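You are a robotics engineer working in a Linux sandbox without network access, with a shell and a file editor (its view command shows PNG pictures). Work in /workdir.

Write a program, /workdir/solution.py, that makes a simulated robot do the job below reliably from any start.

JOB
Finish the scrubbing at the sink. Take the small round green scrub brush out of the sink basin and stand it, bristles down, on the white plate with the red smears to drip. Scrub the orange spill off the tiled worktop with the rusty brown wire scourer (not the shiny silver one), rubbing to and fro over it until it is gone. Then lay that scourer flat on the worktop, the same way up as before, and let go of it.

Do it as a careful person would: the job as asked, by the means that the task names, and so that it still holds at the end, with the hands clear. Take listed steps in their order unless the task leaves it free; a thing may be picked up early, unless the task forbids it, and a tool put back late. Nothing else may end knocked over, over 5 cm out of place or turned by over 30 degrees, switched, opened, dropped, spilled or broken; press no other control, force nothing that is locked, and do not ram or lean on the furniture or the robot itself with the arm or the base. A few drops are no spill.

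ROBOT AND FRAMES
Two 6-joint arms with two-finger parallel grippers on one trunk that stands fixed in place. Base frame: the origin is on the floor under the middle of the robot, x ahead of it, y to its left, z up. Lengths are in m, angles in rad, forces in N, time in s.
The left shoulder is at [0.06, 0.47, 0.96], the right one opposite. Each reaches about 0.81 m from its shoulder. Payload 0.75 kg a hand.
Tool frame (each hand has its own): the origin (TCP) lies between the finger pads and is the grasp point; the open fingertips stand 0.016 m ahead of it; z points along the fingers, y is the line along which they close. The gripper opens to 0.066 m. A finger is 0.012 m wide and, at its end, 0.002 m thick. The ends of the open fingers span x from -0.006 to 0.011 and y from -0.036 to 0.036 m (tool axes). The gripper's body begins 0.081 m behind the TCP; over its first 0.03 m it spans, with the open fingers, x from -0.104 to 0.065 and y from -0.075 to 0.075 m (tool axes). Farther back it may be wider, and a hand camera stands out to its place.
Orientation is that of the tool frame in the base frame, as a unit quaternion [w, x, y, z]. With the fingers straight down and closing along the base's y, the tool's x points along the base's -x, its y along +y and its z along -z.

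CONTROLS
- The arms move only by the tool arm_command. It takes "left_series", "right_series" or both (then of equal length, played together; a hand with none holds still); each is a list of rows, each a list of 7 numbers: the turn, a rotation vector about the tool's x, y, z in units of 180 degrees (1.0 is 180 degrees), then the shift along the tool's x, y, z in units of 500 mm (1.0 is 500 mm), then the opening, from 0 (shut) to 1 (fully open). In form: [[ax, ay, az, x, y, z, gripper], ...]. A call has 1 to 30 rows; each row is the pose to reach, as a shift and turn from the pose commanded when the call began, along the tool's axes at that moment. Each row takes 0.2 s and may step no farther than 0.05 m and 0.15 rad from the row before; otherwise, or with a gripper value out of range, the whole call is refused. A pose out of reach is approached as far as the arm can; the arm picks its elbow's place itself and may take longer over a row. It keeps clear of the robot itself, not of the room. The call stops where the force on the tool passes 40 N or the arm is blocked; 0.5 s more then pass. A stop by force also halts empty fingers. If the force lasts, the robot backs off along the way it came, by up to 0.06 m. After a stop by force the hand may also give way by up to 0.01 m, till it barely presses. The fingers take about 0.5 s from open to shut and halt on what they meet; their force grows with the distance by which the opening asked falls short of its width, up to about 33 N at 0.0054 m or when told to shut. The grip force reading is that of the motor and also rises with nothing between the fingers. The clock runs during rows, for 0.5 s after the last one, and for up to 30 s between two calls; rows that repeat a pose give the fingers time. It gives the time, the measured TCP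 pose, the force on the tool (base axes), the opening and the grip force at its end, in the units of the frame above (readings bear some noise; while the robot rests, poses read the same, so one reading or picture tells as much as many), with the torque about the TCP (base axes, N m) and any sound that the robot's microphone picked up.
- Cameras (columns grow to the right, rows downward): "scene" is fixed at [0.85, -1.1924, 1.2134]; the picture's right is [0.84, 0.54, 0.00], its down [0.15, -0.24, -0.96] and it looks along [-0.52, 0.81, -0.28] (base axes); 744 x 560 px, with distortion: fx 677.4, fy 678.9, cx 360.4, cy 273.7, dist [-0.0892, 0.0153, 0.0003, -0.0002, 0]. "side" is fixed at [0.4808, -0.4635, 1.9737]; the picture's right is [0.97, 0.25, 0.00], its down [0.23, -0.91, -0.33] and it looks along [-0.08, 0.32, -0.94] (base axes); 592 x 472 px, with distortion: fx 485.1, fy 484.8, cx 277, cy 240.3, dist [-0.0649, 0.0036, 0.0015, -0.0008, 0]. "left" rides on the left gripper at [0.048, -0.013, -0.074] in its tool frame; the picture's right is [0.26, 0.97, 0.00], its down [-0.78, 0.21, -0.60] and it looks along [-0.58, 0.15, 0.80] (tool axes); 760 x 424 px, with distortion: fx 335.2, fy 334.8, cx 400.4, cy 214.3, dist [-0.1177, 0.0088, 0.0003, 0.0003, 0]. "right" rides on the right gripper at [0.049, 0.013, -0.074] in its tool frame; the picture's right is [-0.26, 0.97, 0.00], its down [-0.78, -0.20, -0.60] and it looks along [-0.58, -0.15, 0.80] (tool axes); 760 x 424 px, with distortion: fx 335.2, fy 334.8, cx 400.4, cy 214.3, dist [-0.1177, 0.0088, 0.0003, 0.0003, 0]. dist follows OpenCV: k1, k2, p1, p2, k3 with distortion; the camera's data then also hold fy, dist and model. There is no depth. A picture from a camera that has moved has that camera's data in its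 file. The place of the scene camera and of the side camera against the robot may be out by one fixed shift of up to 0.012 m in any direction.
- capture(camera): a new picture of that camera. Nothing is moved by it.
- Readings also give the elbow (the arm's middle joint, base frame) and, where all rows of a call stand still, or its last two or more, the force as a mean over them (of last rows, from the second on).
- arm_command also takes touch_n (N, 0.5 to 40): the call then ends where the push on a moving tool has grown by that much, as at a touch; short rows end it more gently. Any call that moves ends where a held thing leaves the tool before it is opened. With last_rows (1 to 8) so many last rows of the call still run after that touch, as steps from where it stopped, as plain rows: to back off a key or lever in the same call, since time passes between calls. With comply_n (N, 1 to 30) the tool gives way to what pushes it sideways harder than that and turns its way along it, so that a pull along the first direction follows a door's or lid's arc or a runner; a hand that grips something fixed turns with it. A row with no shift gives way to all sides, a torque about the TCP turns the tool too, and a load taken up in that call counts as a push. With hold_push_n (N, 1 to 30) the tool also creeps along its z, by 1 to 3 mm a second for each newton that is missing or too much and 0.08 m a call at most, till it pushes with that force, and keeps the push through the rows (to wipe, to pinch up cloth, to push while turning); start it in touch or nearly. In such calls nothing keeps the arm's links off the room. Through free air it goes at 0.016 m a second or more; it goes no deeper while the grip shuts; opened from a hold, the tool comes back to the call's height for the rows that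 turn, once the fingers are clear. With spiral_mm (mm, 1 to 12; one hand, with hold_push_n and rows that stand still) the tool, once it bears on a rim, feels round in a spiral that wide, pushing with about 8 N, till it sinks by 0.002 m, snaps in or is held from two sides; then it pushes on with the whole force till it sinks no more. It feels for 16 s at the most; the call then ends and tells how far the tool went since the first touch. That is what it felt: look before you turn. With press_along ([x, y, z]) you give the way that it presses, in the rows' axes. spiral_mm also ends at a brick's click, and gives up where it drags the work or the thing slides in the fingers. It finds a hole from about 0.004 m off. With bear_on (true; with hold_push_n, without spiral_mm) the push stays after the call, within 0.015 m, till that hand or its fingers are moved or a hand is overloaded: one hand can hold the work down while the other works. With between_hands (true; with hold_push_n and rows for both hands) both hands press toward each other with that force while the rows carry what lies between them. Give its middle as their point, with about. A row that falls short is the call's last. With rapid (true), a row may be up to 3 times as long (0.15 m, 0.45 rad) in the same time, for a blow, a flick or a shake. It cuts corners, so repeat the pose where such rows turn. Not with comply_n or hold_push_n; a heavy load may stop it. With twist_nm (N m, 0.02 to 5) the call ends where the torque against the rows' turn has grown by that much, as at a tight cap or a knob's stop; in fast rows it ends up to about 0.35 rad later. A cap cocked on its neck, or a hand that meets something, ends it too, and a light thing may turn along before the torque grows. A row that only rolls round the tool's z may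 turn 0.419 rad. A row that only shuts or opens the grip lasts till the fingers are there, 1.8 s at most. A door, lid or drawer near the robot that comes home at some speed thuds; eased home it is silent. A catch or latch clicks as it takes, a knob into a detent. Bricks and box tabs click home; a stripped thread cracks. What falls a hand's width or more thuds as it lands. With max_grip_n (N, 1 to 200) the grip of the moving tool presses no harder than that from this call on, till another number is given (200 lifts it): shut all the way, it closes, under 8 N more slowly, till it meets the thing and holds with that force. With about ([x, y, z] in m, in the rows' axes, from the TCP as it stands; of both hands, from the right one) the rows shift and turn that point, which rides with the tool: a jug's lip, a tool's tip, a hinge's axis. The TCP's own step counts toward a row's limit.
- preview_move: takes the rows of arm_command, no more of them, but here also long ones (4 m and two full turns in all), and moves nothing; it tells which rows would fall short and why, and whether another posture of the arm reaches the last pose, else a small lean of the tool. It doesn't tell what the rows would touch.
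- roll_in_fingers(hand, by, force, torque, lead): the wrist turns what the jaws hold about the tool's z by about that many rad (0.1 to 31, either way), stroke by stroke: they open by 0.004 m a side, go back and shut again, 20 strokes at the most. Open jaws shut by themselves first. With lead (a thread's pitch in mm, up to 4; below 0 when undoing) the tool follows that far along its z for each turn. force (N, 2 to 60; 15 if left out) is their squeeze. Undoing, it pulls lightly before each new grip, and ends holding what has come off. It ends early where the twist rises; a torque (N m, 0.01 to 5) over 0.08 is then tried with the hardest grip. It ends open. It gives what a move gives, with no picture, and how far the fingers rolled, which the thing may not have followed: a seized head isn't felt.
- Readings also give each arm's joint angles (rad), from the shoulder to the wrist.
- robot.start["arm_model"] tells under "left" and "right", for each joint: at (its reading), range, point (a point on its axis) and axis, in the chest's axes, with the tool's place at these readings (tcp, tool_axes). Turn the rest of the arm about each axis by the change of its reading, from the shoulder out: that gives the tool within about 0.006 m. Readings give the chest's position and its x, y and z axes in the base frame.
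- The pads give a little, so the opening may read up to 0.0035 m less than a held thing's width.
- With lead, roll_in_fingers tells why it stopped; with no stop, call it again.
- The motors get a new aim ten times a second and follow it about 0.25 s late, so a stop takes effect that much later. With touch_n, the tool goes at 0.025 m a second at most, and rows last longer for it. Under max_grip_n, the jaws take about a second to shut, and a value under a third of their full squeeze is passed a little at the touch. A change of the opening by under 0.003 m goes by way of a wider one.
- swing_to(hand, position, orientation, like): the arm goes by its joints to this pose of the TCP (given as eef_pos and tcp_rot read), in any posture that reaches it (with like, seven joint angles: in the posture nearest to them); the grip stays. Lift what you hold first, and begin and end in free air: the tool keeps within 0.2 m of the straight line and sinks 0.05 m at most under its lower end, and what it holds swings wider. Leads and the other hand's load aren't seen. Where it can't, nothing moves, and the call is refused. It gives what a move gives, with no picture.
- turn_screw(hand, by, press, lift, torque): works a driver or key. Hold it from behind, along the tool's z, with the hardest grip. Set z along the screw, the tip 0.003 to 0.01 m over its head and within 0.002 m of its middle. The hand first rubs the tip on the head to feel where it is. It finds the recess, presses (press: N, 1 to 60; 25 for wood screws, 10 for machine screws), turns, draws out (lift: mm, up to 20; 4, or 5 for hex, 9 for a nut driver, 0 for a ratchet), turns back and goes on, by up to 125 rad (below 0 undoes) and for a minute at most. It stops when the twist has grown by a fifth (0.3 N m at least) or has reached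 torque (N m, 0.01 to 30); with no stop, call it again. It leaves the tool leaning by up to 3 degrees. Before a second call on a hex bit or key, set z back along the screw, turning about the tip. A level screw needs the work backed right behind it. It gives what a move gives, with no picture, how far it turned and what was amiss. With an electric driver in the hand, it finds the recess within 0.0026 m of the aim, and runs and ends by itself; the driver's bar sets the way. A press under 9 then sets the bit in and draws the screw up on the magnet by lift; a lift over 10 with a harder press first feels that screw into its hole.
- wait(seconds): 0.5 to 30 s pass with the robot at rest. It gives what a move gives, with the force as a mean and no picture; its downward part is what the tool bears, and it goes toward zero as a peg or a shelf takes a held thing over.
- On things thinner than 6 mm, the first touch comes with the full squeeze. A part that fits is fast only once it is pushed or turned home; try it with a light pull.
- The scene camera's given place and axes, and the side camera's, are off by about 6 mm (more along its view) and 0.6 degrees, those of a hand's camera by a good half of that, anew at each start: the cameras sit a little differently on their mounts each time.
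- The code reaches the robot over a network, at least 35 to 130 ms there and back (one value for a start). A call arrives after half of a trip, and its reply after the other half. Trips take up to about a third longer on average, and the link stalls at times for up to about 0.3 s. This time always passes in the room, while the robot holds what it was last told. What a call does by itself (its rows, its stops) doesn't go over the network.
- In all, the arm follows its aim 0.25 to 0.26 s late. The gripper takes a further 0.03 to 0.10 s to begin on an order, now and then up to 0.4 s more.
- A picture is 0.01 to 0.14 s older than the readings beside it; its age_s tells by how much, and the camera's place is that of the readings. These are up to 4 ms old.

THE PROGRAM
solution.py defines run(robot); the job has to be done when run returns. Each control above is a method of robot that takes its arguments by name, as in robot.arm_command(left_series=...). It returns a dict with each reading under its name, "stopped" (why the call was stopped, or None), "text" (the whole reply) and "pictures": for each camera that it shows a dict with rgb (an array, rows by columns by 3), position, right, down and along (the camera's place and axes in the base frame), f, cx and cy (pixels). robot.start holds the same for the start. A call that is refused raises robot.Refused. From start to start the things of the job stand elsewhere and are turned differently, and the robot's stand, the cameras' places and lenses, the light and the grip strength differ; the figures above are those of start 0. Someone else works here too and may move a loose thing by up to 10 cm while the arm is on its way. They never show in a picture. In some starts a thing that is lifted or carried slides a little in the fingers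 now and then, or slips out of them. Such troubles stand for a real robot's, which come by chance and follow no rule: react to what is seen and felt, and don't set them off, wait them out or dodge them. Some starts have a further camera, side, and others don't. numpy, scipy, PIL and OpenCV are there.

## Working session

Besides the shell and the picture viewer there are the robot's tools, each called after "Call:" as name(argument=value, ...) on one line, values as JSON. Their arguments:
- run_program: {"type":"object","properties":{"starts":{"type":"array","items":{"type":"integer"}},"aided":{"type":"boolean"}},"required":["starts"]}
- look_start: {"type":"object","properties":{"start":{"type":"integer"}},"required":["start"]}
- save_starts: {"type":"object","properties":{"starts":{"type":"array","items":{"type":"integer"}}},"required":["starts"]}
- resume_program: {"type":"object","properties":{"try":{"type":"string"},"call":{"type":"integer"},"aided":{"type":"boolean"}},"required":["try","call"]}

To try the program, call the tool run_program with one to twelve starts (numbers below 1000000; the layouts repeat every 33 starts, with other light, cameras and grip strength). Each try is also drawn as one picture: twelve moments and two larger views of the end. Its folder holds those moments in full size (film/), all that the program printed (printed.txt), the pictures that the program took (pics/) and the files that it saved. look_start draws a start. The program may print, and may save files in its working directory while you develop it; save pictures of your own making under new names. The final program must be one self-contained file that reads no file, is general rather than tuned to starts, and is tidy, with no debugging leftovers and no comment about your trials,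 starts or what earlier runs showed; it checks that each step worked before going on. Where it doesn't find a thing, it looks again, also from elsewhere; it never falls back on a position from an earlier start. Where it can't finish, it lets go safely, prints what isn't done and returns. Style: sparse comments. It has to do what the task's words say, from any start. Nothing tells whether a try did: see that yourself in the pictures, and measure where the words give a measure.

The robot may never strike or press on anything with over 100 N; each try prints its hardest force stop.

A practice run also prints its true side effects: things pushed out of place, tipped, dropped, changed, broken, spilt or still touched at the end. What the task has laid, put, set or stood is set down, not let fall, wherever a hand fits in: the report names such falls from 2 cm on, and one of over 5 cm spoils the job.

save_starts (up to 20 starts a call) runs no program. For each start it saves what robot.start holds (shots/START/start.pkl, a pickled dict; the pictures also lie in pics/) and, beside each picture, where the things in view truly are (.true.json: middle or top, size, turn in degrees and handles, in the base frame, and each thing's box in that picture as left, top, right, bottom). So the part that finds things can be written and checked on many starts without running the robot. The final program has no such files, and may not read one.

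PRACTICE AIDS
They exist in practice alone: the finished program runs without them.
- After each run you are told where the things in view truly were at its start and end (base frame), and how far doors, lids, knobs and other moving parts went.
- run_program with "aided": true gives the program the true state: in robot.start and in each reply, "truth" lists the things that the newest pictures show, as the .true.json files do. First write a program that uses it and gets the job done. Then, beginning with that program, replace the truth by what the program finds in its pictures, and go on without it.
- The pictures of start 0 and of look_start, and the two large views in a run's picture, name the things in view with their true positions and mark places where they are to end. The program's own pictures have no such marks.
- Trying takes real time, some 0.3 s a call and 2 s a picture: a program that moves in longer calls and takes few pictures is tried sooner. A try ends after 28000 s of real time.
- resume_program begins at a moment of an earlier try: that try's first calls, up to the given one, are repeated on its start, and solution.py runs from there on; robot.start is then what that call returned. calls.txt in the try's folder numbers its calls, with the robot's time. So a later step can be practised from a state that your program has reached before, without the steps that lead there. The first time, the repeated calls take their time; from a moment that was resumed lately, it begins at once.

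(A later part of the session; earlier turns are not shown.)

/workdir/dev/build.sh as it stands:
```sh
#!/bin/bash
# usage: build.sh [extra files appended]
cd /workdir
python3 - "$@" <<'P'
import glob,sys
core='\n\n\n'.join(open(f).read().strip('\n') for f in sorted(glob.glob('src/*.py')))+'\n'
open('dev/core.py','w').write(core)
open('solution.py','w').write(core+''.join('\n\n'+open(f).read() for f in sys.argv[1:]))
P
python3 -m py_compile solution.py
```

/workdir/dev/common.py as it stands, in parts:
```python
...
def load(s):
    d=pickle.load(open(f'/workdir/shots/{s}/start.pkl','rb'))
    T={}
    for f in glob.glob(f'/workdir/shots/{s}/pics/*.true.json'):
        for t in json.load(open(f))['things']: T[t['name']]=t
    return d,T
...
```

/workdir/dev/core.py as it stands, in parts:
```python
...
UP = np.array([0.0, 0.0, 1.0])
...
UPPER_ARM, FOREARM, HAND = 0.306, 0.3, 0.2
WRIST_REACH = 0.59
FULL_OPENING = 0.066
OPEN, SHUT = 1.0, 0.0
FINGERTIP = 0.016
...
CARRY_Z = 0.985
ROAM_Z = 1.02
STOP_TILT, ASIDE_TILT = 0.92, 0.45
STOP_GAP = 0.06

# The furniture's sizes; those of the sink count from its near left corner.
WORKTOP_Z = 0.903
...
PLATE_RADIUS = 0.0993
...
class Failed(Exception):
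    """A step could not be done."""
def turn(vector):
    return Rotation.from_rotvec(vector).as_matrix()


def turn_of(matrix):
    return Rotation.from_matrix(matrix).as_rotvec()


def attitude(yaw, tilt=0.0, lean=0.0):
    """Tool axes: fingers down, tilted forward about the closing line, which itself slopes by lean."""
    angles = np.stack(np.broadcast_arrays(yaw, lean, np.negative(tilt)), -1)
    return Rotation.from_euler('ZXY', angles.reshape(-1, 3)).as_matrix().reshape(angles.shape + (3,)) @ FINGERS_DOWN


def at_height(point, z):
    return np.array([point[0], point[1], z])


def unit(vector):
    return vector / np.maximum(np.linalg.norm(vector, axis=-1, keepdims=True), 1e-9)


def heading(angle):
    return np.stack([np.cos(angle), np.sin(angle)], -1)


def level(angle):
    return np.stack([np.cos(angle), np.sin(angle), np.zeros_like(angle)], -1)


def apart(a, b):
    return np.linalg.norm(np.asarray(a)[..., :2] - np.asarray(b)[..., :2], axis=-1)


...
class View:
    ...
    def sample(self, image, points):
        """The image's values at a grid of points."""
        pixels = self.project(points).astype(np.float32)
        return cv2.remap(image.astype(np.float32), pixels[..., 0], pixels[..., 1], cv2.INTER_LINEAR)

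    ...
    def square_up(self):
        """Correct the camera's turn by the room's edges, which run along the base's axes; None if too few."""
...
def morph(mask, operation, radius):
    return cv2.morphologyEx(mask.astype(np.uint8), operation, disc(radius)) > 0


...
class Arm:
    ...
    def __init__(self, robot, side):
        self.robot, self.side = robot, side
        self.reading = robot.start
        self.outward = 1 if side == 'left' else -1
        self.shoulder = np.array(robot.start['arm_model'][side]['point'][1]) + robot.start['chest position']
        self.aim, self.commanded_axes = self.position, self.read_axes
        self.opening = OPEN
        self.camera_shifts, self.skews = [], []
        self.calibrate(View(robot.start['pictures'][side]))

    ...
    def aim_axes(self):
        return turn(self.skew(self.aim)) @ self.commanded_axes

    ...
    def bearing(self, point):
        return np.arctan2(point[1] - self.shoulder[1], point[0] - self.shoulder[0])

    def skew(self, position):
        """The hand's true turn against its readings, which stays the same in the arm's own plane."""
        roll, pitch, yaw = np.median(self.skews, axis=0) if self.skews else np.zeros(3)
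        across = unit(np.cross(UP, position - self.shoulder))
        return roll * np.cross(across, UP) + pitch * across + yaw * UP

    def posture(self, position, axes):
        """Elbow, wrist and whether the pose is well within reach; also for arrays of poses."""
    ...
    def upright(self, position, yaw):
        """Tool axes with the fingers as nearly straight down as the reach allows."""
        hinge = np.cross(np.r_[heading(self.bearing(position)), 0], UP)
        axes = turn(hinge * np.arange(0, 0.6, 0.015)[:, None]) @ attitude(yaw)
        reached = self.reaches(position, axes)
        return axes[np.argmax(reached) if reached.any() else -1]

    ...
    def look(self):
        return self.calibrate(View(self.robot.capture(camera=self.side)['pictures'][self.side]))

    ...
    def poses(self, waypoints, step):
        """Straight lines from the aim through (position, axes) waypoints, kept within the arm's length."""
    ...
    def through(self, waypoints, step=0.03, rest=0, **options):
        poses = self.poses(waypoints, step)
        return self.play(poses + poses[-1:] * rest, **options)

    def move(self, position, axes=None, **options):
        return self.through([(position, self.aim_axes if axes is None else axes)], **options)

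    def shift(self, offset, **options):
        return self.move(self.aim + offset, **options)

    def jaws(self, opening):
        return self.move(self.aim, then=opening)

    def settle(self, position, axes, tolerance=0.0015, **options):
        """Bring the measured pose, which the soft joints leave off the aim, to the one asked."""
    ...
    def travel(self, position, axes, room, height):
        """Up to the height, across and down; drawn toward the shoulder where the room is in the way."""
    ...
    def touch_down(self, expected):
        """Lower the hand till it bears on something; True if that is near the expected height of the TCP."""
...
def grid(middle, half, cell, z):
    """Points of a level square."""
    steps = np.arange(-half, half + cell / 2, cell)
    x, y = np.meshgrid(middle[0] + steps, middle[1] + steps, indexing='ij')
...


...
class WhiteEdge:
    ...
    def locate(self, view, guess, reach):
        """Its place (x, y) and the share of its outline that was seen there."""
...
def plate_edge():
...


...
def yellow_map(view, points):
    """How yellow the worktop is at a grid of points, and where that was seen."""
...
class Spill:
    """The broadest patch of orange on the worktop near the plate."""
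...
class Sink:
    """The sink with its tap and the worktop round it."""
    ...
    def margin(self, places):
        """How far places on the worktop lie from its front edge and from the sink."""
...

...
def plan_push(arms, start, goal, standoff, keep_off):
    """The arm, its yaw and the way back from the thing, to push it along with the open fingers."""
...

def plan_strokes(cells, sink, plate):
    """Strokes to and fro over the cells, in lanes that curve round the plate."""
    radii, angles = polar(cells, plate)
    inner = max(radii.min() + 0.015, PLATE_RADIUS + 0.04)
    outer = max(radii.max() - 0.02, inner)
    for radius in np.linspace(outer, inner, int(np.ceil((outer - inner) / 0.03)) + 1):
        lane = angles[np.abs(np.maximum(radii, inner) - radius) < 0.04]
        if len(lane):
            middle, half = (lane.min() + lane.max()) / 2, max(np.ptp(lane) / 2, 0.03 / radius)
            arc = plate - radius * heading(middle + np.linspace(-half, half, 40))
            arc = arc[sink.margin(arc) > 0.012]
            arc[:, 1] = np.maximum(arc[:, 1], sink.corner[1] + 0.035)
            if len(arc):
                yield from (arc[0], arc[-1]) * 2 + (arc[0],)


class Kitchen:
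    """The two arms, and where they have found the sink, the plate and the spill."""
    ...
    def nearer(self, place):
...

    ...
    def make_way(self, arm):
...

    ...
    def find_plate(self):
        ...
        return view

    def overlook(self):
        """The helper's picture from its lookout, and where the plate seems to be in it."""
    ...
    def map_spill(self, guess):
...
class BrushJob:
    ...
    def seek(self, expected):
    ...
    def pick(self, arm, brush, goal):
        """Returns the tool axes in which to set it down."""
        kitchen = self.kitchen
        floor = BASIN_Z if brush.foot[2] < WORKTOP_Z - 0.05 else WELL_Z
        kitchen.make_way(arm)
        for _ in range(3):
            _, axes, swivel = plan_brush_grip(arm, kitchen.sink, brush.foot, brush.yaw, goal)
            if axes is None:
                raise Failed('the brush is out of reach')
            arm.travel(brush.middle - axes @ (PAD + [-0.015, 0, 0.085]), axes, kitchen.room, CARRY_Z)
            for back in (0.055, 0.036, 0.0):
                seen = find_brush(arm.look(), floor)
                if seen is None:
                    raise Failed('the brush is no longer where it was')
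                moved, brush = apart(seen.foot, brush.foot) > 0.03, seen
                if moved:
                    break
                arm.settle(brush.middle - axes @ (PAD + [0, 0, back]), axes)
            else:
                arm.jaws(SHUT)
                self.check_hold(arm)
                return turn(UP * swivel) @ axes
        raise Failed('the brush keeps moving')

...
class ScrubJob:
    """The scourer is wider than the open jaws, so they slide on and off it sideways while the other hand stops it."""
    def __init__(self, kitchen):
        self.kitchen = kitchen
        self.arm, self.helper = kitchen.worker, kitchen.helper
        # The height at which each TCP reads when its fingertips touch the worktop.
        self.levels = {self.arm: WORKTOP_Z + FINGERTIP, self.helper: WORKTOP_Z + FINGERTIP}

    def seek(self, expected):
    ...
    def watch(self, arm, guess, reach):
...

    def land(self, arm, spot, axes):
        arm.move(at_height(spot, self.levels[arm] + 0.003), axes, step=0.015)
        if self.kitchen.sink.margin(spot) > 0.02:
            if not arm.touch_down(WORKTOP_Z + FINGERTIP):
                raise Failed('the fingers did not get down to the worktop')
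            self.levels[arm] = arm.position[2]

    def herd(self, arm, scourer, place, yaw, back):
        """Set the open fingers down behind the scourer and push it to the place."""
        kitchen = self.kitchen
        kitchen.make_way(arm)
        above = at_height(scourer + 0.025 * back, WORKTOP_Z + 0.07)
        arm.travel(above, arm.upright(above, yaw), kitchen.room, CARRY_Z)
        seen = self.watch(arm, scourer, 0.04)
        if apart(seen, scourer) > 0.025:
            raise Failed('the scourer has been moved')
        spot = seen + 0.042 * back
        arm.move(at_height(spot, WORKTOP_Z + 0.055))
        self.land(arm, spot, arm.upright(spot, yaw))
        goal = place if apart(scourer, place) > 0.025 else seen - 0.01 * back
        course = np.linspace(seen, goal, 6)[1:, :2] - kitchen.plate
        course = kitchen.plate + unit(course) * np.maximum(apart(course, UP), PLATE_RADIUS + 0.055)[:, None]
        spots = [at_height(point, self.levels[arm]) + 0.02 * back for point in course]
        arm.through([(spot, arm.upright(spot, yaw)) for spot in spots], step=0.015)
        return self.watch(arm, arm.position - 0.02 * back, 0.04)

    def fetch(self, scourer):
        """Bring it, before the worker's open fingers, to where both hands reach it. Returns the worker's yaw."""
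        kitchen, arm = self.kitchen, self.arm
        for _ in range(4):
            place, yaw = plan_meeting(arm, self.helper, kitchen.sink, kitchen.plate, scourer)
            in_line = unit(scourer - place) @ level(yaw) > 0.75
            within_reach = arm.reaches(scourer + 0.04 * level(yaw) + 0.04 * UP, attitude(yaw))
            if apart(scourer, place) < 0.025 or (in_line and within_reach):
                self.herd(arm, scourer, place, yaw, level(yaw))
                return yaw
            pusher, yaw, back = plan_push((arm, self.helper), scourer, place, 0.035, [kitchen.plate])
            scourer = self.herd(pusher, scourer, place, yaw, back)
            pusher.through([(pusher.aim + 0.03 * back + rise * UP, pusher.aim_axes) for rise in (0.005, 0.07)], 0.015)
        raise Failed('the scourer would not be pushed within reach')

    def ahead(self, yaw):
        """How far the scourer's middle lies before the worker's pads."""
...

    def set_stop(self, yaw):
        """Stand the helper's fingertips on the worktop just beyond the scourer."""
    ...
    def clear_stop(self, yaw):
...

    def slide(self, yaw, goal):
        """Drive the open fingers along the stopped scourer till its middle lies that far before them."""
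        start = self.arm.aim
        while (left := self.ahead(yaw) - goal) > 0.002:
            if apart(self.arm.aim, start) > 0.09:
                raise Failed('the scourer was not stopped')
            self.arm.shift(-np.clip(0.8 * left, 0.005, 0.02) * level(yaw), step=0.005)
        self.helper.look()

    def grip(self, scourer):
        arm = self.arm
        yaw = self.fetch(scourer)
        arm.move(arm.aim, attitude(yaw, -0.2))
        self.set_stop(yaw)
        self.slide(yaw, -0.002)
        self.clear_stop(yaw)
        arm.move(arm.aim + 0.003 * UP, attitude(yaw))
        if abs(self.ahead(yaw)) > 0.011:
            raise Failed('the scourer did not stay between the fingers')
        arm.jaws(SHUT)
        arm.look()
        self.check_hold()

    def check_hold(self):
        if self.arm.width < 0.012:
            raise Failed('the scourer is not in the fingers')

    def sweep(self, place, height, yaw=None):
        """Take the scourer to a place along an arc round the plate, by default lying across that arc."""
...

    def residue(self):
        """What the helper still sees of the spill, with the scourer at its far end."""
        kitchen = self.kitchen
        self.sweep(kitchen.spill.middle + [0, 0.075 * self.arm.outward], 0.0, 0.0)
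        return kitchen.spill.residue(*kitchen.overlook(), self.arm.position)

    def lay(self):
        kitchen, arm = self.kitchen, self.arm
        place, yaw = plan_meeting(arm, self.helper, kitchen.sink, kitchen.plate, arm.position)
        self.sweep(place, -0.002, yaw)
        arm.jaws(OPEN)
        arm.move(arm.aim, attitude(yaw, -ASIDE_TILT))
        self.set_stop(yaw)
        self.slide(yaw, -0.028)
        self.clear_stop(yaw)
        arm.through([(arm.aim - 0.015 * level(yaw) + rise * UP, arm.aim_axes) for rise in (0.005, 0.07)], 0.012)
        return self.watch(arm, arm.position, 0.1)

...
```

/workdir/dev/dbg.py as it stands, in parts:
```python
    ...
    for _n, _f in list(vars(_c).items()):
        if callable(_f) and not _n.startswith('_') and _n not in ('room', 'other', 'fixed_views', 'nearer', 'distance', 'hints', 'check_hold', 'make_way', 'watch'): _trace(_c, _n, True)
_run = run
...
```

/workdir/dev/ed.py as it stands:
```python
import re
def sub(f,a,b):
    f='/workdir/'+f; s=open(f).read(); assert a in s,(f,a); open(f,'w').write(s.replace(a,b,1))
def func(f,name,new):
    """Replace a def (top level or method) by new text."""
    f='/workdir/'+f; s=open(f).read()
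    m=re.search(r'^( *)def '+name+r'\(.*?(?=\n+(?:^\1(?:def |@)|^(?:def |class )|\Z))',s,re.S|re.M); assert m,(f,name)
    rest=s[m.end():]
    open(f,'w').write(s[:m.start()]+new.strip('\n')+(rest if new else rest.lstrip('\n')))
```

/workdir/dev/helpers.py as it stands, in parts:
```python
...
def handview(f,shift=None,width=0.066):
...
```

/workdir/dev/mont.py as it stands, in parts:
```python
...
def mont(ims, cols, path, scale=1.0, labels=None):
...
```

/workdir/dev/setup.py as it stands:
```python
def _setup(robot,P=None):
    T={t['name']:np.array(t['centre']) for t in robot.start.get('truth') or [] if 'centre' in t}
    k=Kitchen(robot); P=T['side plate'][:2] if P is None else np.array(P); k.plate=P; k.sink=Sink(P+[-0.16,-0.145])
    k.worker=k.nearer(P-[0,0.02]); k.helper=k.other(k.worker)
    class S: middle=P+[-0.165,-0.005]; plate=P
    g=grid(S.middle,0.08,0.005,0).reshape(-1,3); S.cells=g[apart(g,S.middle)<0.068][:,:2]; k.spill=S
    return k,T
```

View /workdir/dev/m1.jpg

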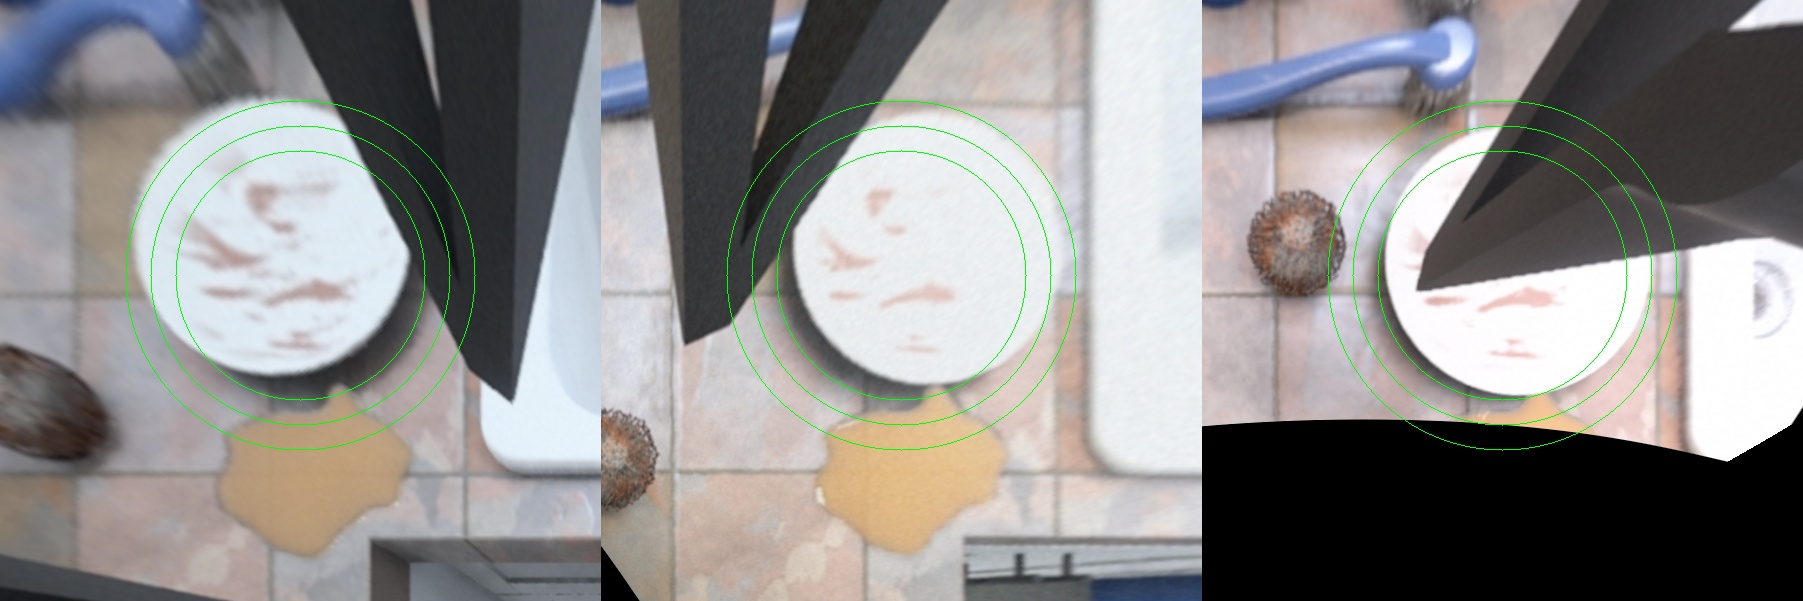

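```bash
cd /workdir/dev; cat > tres.py <<'E'
from helpers import *
ims=[]
for f,P in (('024_start4/pics/004_right',(0.55,0.22)),('024_start4/pics/080_right',(0.55,0.22)),('024_start15/pics/004_right',(0.6,0.17)),('024_start15/pics/092_right',(0.6,0.17)),('024_start4/pics/*left',(0.55,0.22)),('024_start15/pics/*left',(0.6,0.17))):
    v=handview(sorted(glob.glob('/workdir/runs/'+f+'.png'))[-1]); v.square_up()
    g=grid(np.array(P)+[-0.15,0],0.12,0.0008,WORKTOP_Z)[::-1,::-1]
    im=np.ascontiguousarray((255*(v.sample(v.rgb,g)/255)**0.8).astype(np.uint8))
    y,seen=yellow_map(v,g)
    ims.append(np.vstack([im,cv2.applyColorMap(np.clip((y-np.median(y[seen])+0.1)*500,0,255).astype(np.uint8),cv2.COLORMAP_JET)[...,::-1]]))
mont(ims,6,'m1.jpg',1.0,['']*6)
E
python3 tres.py
```

```text
(no output)
```

View /workdir/dev/m1.jpg

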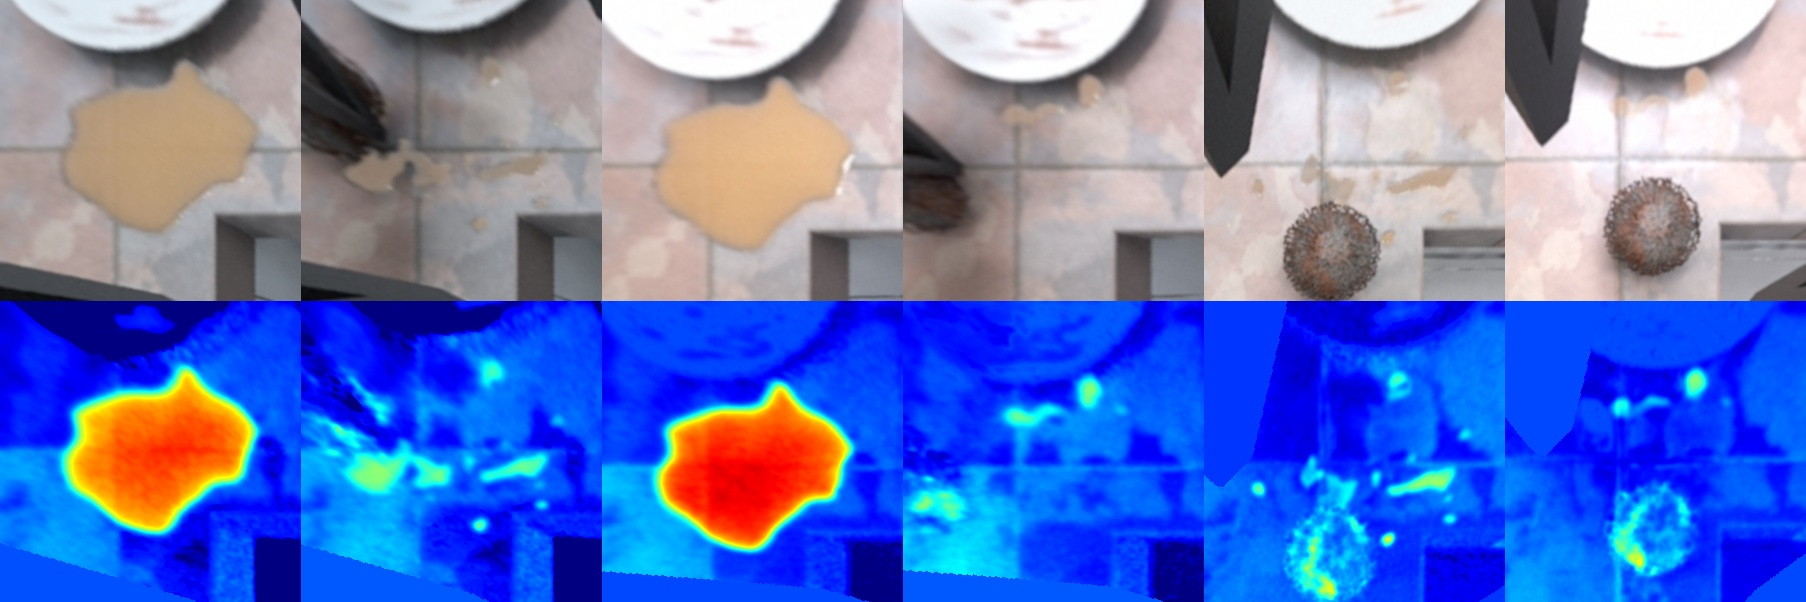

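```bash
cd /workdir/dev; cat > /tmp/e.py <<'E'
from ed import *
A='src/20_arm.py'
sub('src/00_head.py','WRIST_REACH = 0.59\n','WRIST_REACH = 0.59\nSHOULDER_DRAG = 0.026\n')
sub('src/00_head.py','STOP_GAP = 0.06','STOP_GAP = 0.06\nSCOURER_GRIP = 0.046')
sub(A,'''        self.aim, self.commanded_axes = self.position, self.read_axes
        self.opening = OPEN''','''        self.aim, self.commanded_axes, self.lift = self.position, self.read_axes, 0.0
        self.opening = OPEN''')
func(A,'play','''
    def lifted(self, position, axes, lift):
        swing = turn(lift * unit(np.cross(position - self.shoulder, UP)))
        return self.shoulder + swing @ (position - self.shoulder), swing @ axes

    def lifts(self, poses):
        """By what angle to lead the shoulder, which drags while it rises."""
        elbows = np.array([self.posture(*pose)[0] - self.shoulder for pose in [(self.aim, self.aim_axes), *poses]])
        slopes = np.arctan2(elbows[:, 2], (elbows * level(self.bearing(np.array([self.aim] + [p for p, _ in poses]).T))).sum(1))
        return list(itertools.accumulate(np.diff(slopes), lambda lift, rise: np.clip(lift + 2 * rise, 0, SHOULDER_DRAG),
                                         initial=self.lift))[1:]

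    def play(self, poses, then=None, **options):
        """One row for each pose, then maybe a new opening. Returns why it ended early, or None."""
        for first in range(0, len(poses), 30):
            lifts = self.lifts(poses[first:first + 30])
            part = [(position, turn(-self.skew(position)) @ axes) for position, axes in poses[first:first + 30]]
            origin, frame = self.lifted(self.aim, self.commanded_axes, self.lift)
            orders = [self.lifted(*pose, lift) for pose, lift in zip(part, lifts)]
            rows = [np.r_[turn_of(frame.T @ axes) / np.pi, (position - origin) @ frame / 0.5, self.opening].tolist()
                    for position, axes in orders]
            if then is not None and first + 30 >= len(poses):
                self.opening = rows[-1][-1] = then
            self.reading = self.robot.arm_command(**{self.side + '_series': rows}, **options)
            why = self.reading['stopped'] or ('out of reach' if 'out of reach' in self.reading['text'] else None)
            if why is None:
                (self.aim, self.commanded_axes), self.lift = part[-1], lifts[-1]
                continue
            if "row's line" in why:
                way = unit(orders[-1][0] - origin)
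                self.aim, self.commanded_axes = origin + way * (way @ (self.position - origin)), orders[-1][1]
            else:
                self.aim, self.commanded_axes = self.position, self.read_axes
            self.lift = 0.0
            return why
        return None
''')
P='src/40_plan.py'
func(P,'polar','')
func(P,'plan_strokes','''
def skirt(places, plate, gap):
    """The places, moved out where needed to keep that gap from the plate's rim."""
    return plate + unit(places - plate) * np.maximum(apart(places, plate), PLATE_RADIUS + gap)[..., None]


def plan_lanes(arm, cells, sink, plate, gap):
    """Lanes over the cells. They curve round the shoulder, since the arm then keeps its height."""
    cells = cells + unit(cells - plate) * np.clip(PLATE_RADIUS + 0.045 - apart(cells, plate), 0, 0.012)[:, None]
    radii, angles = apart(cells, arm.shoulder), arm.bearing(cells.T)
    for radius in np.linspace(radii.min(), radii.max(), int(np.ptp(radii) / 0.02) + 2):
        lane = angles[np.abs(radii - radius) < 0.015]
        if len(lane):
            middle, half = (lane.min() + lane.max()) / 2, max(np.ptp(lane) / 2, 0.03 / radius)
            arc = arm.shoulder[:2] + radius * heading(middle + np.linspace(-half, half, 60))
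            arc = arc[(sink.margin(arc) > 0.005) & (arc[:, 1] > sink.corner[1] + 0.04)
                      & (apart(arc, plate) > PLATE_RADIUS + gap)]
            if len(arc) > 5:
                arc = max(np.split(arc, 1 + np.flatnonzero(apart(arc[1:], arc[:-1]) > 0.02)), key=len)
                arc = arc[np.linspace(0, len(arc) - 1, int(apart(arc[0], arc[-1]) / 0.027) + 2).astype(int)]
                yield arc if apart(arc[0], plate) > apart(arc[-1], plate) else arc[::-1]
''')
func('src/33_spill.py','residue','''
    def residue(self, view):
        """The places in and round it that are still orange; thinned, it is paler."""
        yellow, seen = yellow_map(view, self.points)
        tiles = np.median(np.r_[0, yellow[seen & self.surround]])
        wet = morph(yellow > tiles + 0.28 * self.contrast, cv2.MORPH_OPEN, 1)
        return self.points[wet & morph(self.wet, cv2.MORPH_DILATE, 0.01 / self.CELL)][:, :2]
''')
S='src/70_scrubjob.py'
func(S,'land','''
    def land(self, arm, spot, axes):
        arm.settle(at_height(spot, WORKTOP_Z + 0.06), axes, 0.005)
        arm.shift(at_height(spot, self.levels[arm] + 0.01) - arm.position, step=0.015)
        self.lag = arm.position[2] - arm.aim[2]
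        if self.kitchen.sink.margin(spot) > 0.02:
            if not arm.touch_down(WORKTOP_Z + FINGERTIP):
                raise Failed('the fingers did not get down to the worktop')
            self.levels[arm] = arm.position[2]

    def skim(self, arm, places, yaws, height, step=0.03):
        """Along the worktop, with the fingertips that far above it."""
        spots = [at_height(place, self.levels[arm] - self.lag + height) for place in places]
        return arm.through([(spot, arm.upright(spot, yaw)) for spot, yaw in zip(spots, np.broadcast_to(yaws, len(spots)))], step)

    def back_off(self, arm, way):
        arm.through([(arm.aim + way + rise * UP, arm.aim_axes) for rise in (0.003, 0.07)], 0.015)

    def push_plate(self, offset):
        kitchen = self.kitchen
        arm, yaw, back = plan_push([self.arm], kitchen.plate, kitchen.plate + offset, PLATE_RADIUS, [])
        spot = at_height(kitchen.plate, WORKTOP_Z + 0.07) + (PLATE_RADIUS + 0.025) * back
        arm.travel(spot, arm.upright(spot, yaw), kitchen.room, ROAM_Z)
        self.land(arm, spot, arm.upright(spot, yaw))
        touch = kitchen.plate + PLATE_RADIUS * back[:2]
        self.skim(arm, [touch, touch + offset], yaw, 0.004, 0.008)
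        self.back_off(arm, 0.025 * back)
''')
func(S,'herd','''
    def herd(self, arm, scourer, place, yaw, back):
        """Set the open fingers down behind the scourer and push it to the place."""
        kitchen = self.kitchen
        kitchen.make_way(arm)
        above = at_height(scourer + 0.025 * back, WORKTOP_Z + 0.08)
        arm.travel(above, arm.upright(above, yaw), kitchen.room, CARRY_Z)
        seen = self.watch(arm, scourer, 0.04)
        if apart(seen, scourer) > 0.03:
            raise Failed('the scourer has been moved')
        spot = seen + 0.045 * back
        self.land(arm, spot, arm.upright(spot, yaw))
        arm.look()
        goal = place if apart(scourer, place) > 0.025 else seen - 0.01 * back
        course = skirt(np.linspace(seen, goal, 6)[:, :2], kitchen.plate, 0.055)
        self.skim(arm, course + 0.02 * back[:2], yaw, 0.003, 0.015)
        return self.watch(arm, arm.position - 0.02 * back, 0.04)
''')
sub(S,"            pusher.through([(pusher.aim + 0.03 * back + rise * UP, pusher.aim_axes) for rise in (0.005, 0.07)], 0.015)","            self.back_off(pusher, 0.03 * back)")
func(S,'slide','''
    def slide(self, yaw, goal):
        """Drive the open fingers along the stopped scourer till its middle lies that far before them."""
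        arm, start = self.arm, self.arm.aim
        while (left := self.ahead(yaw) - goal) > 0.002:
            if apart(arm.aim, start) > 0.09:
                raise Failed('the scourer was not stopped')
            rise = np.clip(0.7 * (self.levels[arm] + 0.003 - arm.position[2]), -0.005, 0.0015)
            arm.shift(rise * UP - np.clip(0.8 * left, 0.005, 0.02) * level(yaw), step=0.005)
        self.helper.look()
''')
func(S,'grip','''
    def grip(self, scourer):
        arm = self.arm
        yaw = self.fetch(scourer)
        arm.move(arm.aim, attitude(yaw, -0.15))
        self.set_stop(yaw)
        self.slide(yaw, 0.0)
        self.clear_stop(yaw)
        arm.move(arm.aim, attitude(yaw))
        if abs(self.ahead(yaw)) > 0.011:
            raise Failed('the scourer did not stay between the fingers')
        arm.jaws(SCOURER_GRIP / FULL_OPENING)
        arm.look()
        self.helper.look()
        self.check_hold()
''')
func(S,'check_hold','''
    def check_hold(self):
        if self.arm.reading[self.arm.side + '_finger_force'] < 1.5:
            raise Failed('the scourer is not in the fingers')
''')
func(S,'sweep','''
    def take_to(self, place, yaw):
        arm = self.arm
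        first_yaw = np.arctan2(-arm.aim_axes[1, 0], -arm.aim_axes[0, 0])
        course = np.linspace(np.r_[arm.aim[:2], first_yaw], np.r_[place[:2], yaw], int(apart(arm.aim, place) / 0.027) + 2)[1:]
        self.skim(arm, skirt(course[:, :2], self.kitchen.plate, 0.025), course[:, 2], 0.0)
        self.check_hold()
''')
func(S,'rub','''
    def rub(self, cells, gap):
        kitchen, arm = self.kitchen, self.arm
        for lane in plan_lanes(arm, cells, kitchen.sink, kitchen.plate, gap):
            self.take_to(lane[0], arm.bearing(lane[0]))
            strokes = np.concatenate([lane[1:], lane[-2::-1]] * 2)
            self.skim(arm, strokes, arm.bearing(strokes.T), -0.003)
            arm.look()
            self.check_hold()
''')
func(S,'residue','''
    def residue(self):
        """What the helper still sees of the spill, with the scourer out of its way."""
        kitchen = self.kitchen
        aside = kitchen.spill.middle + [-0.01, 0.07 * self.arm.outward]
        self.take_to(aside, self.arm.bearing(aside))
        return kitchen.spill.residue(kitchen.overlook()[0])
''')
sub(S,"        self.sweep(place, -0.002, yaw)","        self.take_to(place, yaw)")
sub(S,"        arm.through([(arm.aim - 0.015 * level(yaw) + rise * UP, arm.aim_axes) for rise in (0.005, 0.07)], 0.012)","        self.back_off(arm, -0.015 * level(yaw))")
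sub(S,"        # The height at","        self.lag = 0.0\n        # The height at")
E
PYTHONPATH=. python3 /tmp/e.py
cat > e8.py <<'E'
def _run(robot):
    global SCOURER_GRIP
    k,T=_setup(robot); k.map_spill(k.spill.middle); job=ScrubJob(k)
    if T['palm scrub brush'][0] in (0.526,0.598): SCOURER_GRIP=0.038
    k.find_plate(); first=k.spill
    sc=job.seek([T['worn rusty scourer']])
    view,plate=k.overlook()
    if apart(plate,first.plate)>0.03:
        k.find_plate(); job.push_plate(first.plate-plate); k.find_plate()
        sc=job.seek([sc]); view,plate=k.overlook()
    k.spill=Spill(view,plate)
    job.grip(sc)
    k.helper.travel(*k.lookout,k.room,ROAM_Z)
    job.rub(k.spill.cells+k.plate-plate,0.02)
    job.residue()
    job.seek([job.lay()])
E
sed -i "s/'make_way', 'watch')/'make_way', 'watch', 'skim', 'take_to', 'back_off')/" dbg.py
./build.sh dev/dbg.py dev/setup.py dev/e8.py; grep -n "row's line" -r ../runs/024_start9/log.txt ../runs/021_start9/log.txt | head -2; python3 - <<'E'
from common import *
from core import *
class R: pass
img=np.full((500,1500,3),255,np.uint8)
for i,s in enumerate((32,9,15)):
    d,T=load(s); r=R(); r.start=d
    k=Kitchen(r); P=np.array(T['side plate']['centre'][:2]); sink=Sink(P+[-0.16,-0.145]); w=k.nearer(P-[0,0.02])
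    from helpers import handview
    v=handview('/workdir/runs/024_start4/pics/004_right.png'); v.square_up(); p,_=plate_edge().locate(v,np.array([0.55,0.22]),0.08); cells=Spill(v,p).cells-p+P
    px=lambda q:(int(250+i*500-(q[1]-P[1])*1200),int(150-(q[0]-P[0])*1200))
    for c in cells: cv2.circle(img,px(c),1,(0,160,255),-1)
    cv2.circle(img,px(P),119,(0,0,0))
    for lane in plan_lanes(w,cells,sink,P,0.02):
        for q in lane: cv2.circle(img,px(q),3,(255,0,0),-1)
        print(s,len(lane),apart(lane[0],w.shoulder).round(3),np.degrees(np.arccos(-w.upright(at_height(lane[0],0.915),w.bearing(lane[0]))[2,2])).round(0),end='; ')
    print(w.lifts(w.poses([(w.aim+[0.05,0,0],w.aim_axes),(w.aim+[0.05,0,0.03],w.aim_axes),(w.aim,w.aim_axes)],0.02)))
cv2.imwrite('m1.jpg',img)
E
```

```text
32 4 0.443 0.0; 32 6 0.461 0.0; 32 6 0.479 0.0; 32 6 0.497 0.0; 32 6 0.516 0.0; 32 5 0.534 0.0; 32 4 0.552 0.0; 32 4 0.571 2.0; [np.float64(0.0), np.float64(0.0), np.float64(0.0), np.float64(0.0), np.float64(0.0), np.float64(0.026), np.float64(0.026), np.float64(0.026)]
9 4 0.421 0.0; 9 5 0.441 0.0; 9 6 0.461 0.0; 9 6 0.481 0.0; 9 5 0.5 0.0; 9 5 0.52 0.0; 9 4 0.54 0.0; 9 4 0.56 0.0; [np.float64(0.0), np.float64(0.0), np.float64(0.0), np.float64(0.0), np.float64(0.0), np.float64(0.026), np.float64(0.026), np.float64(0.026)]
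15 5 0.427 0.0; 15 5 0.446 nan; 15 6 0.465 nan; 15 6 0.483 0.0; 15 6 0.502 0.0; 15 5 0.521 0.0; 15 4 0.539 0.0; 15 4 0.558 0.0; [np.float64(0.0), np.float64(0.0), np.float64(0.0), np.float64(0.0), np.float64(0.0), np.float64(0.026), np.float64(0.026), np.float64(0.026)]<stdin>:15: RuntimeWarning: invalid value encountered in arccos
```

View /workdir/dev/m1.jpg

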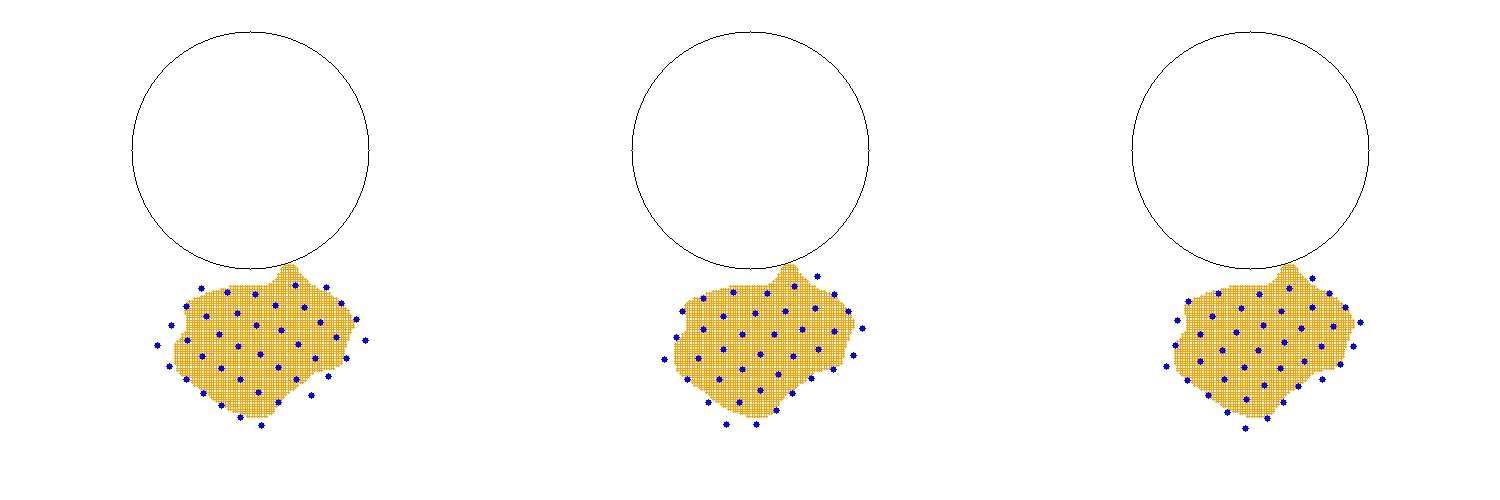

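```bash
cd /workdir/dev; python3 - <<'E'
from ed import *
sub('src/70_scrubjob.py',"np.concatenate([lane[1:], lane[-2::-1]] * 2)","np.concatenate([lane[1:], lane[::-1]] * 2)")
E
./build.sh dev/dbg.py dev/setup.py dev/e8.py
```

```text
(no output)
```

Call:
run_program(starts=[9,32,4,15], aided=true)

```text
start 9: the program ran to its end; ended at 70 s after 54 calls; force stops 0; side effects: old scourer is still touched; picture: runs/026_start9/film.png
truly, at the start (base frame, m): palm scrub brush middle [0.501, -0.174, 0.723], turned 27.0 degrees; side plate middle [0.55, 0.12, 0.913], turned -90.0 degrees; worn rusty scourer middle [0.382, 0.295, 0.92], turned 27.0 degrees; cereal bowl middle [0.6, 0.5, 0.937], turned -90.0 degrees; dish brush middle [0.685, 0.275, 0.923], turned -86.0 degrees; top drawer middle [0.552, 0.32, 0.767], slid to 0.0 (shut 0.0, open 0.64); mug middle [0.785, 0.33, 0.95], turned -120.0 degrees; tumbler middle [0.76, 0.46, 0.949], turned -90.0 degrees; steel scourer middle [0.78, 0.17, 0.92], turned -90.0 degrees
truly, at the end (base frame, m): palm scrub brush middle [0.501, -0.174, 0.723], turned 27.0 degrees; side plate middle [0.55, 0.12, 0.913], turned -90.0 degrees; worn rusty scourer middle [0.34, 0.152, 0.922]; top drawer middle [0.552, 0.32, 0.767], slid to 0.0 (shut 0.0, open 0.64); dish brush middle [0.685, 0.275, 0.923], turned -86.0 degrees; second drawer middle [0.552, 0.32, 0.614], slid to 0.0 (shut 0.0, open 0.64); cereal bowl middle [0.6, 0.5, 0.937], turned -90.0 degrees; steel scourer middle [0.78, 0.17, 0.92], turned -90.0 degrees
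truly, parts that move: top drawer slides from 0 (shut) to 640 (open) mm: 0 at the start, 0 to 0 on the way, 0 at the end; cream cleanser flip lid turns from 0 (shut) to 150 (open) degrees: -0 at the start, -0 to -0 on the way, -0 at the end; second drawer slides from 0 (shut) to 640 (open) mm: 0 at the start, 0 to 0 on the way, 0 at the end

real 180 s; failures: ['the scourer is not in the fingers']

start 32: the program ran to its end; ended at 151 s after 114 calls; force stops 0; side effects: old scourer is still touched; picture: runs/026_start32/film.png
truly, at the start (base frame, m): palm scrub brush middle [0.649, -0.415, 0.723], turned 32.0 degrees; side plate middle [0.55, -0.08, 0.913], turned -90.0 degrees; worn rusty scourer middle [0.393, 0.157, 0.92], turned 139.0 degrees; tiled worktop top [0.62, 0.57, 0.903], turned -90.0 degrees; top drawer middle [0.552, 0.12, 0.767], slid to 0.0 (shut 0.0, open 0.64); cereal bowl middle [0.6, 0.3, 0.937], turned -90.0 degrees; dish brush middle [0.685, 0.075, 0.923], turned -86.0 degrees
truly, at the end (base frame, m): palm scrub brush middle [0.649, -0.415, 0.723], turned 32.0 degrees; side plate middle [0.55, -0.08, 0.913], turned -90.0 degrees; worn rusty scourer middle [0.305, 0.007, 0.932]; top drawer middle [0.552, 0.12, 0.767], slid to 0.0 (shut 0.0, open 0.64); dish brush middle [0.685, 0.075, 0.923], turned -86.0 degrees; cereal bowl middle [0.6, 0.3, 0.937], turned -90.0 degrees
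truly, parts that move: top drawer slides from 0 (shut) to 640 (open) mm: 0 at the start, 0 to 0 on the way, 0 at the end; cream cleanser flip lid turns from 0 (shut) to 150 (open) degrees: -0 at the start, -0 to -0 on the way, -0 at the end; second drawer slides from 0 (shut) to 640 (open) mm: 0 at the start, 0 to 0 on the way, 0 at the end

real 431 s; failures: ['the scourer is no longer where it was']

start 4: the program ran to its end; ended at 147 s after 104 calls; force stops 0; side effects: old scourer tipped; old scourer is still touched; picture: runs/026_start4/film.png
truly, at the start (base frame, m): palm scrub brush middle [0.526, -0.195, 0.723], turned -39.0 degrees; side plate middle [0.55, 0.22, 0.913], turned -90.0 degrees; worn rusty scourer middle [0.429, 0.398, 0.92], turned -95.0 degrees; cereal bowl middle [0.6, 0.6, 0.937], turned -90.0 degrees; dish brush middle [0.685, 0.375, 0.923], turned -86.0 degrees; top drawer middle [0.552, 0.42, 0.767], slid to 0.0 (shut 0.0, open 0.64)
truly, at the end (base frame, m): palm scrub brush middle [0.526, -0.195, 0.723], turned -39.0 degrees; side plate middle [0.55, 0.22, 0.913], turned -90.0 degrees; worn rusty scourer middle [0.368, 0.396, 1.132]; cereal bowl middle [0.6, 0.6, 0.937], turned -90.0 degrees; dish brush middle [0.685, 0.375, 0.923], turned -86.0 degrees; top drawer middle [0.552, 0.42, 0.767], slid to 0.0 (shut 0.0, open 0.64)
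truly, parts that move: top drawer slides from 0 (shut) to 640 (open) mm: 0 at the start, 0 to 0 on the way, 0 at the end; cream cleanser flip lid turns from 0 (shut) to 150 (open) degrees: -0 at the start, -0 to -0 on the way, -0 at the end; second drawer slides from 0 (shut) to 640 (open) mm: 0 at the start, 0 to 0 on the way, 0 at the end
real 436 s; failures: []

start 15: the program ran to its end; ended at 96 s after 70 calls; force stops 0; side effects: old scourer is still touched; picture: runs/026_start15/film.png
truly, at the start (base frame, m): palm scrub brush middle [0.598, -0.141, 0.723], turned 63.0 degrees; side plate middle [0.6, 0.17, 0.913], turned -90.0 degrees; worn rusty scourer middle [0.613, 0.335, 0.92], turned -151.0 degrees; tiled worktop top [0.67, 0.82, 0.903], turned -90.0 degrees
truly, at the end (base frame, m): palm scrub brush middle [0.598, -0.141, 0.723], turned 63.0 degrees; side plate middle [0.6, 0.17, 0.913], turned -90.0 degrees; worn rusty scourer middle [0.396, 0.171, 0.921]; top drawer middle [0.602, 0.37, 0.767], slid to 0.0 (shut 0.0, open 0.64); dish brush middle [0.735, 0.325, 0.923], turned -86.0 degrees; steel scourer middle [0.83, 0.22, 0.92], turned -90.0 degrees; second drawer middle [0.602, 0.37, 0.614], slid to 0.0 (shut 0.0, open 0.64)
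truly, parts that move: top drawer slides from 0 (shut) to 640 (open) mm: 0 at the start, 0 to 0 on the way, 0 at the end; cream cleanser flip lid turns from 0 (shut) to 150 (open) degrees: -0 at the start, -0 to -0 on the way, -0 at the end; spray bottle trigger turns from 0 (shut) to 20 (open) degrees: -0 at the start, -0 to -0 on the way, -0 at the end; second drawer slides from 0 (shut) to 640 (open) mm: 0 at the start, 0 to 0 on the way, 0 at the end

real 249 s; failures: ['the scourer is not in the fingers']
```

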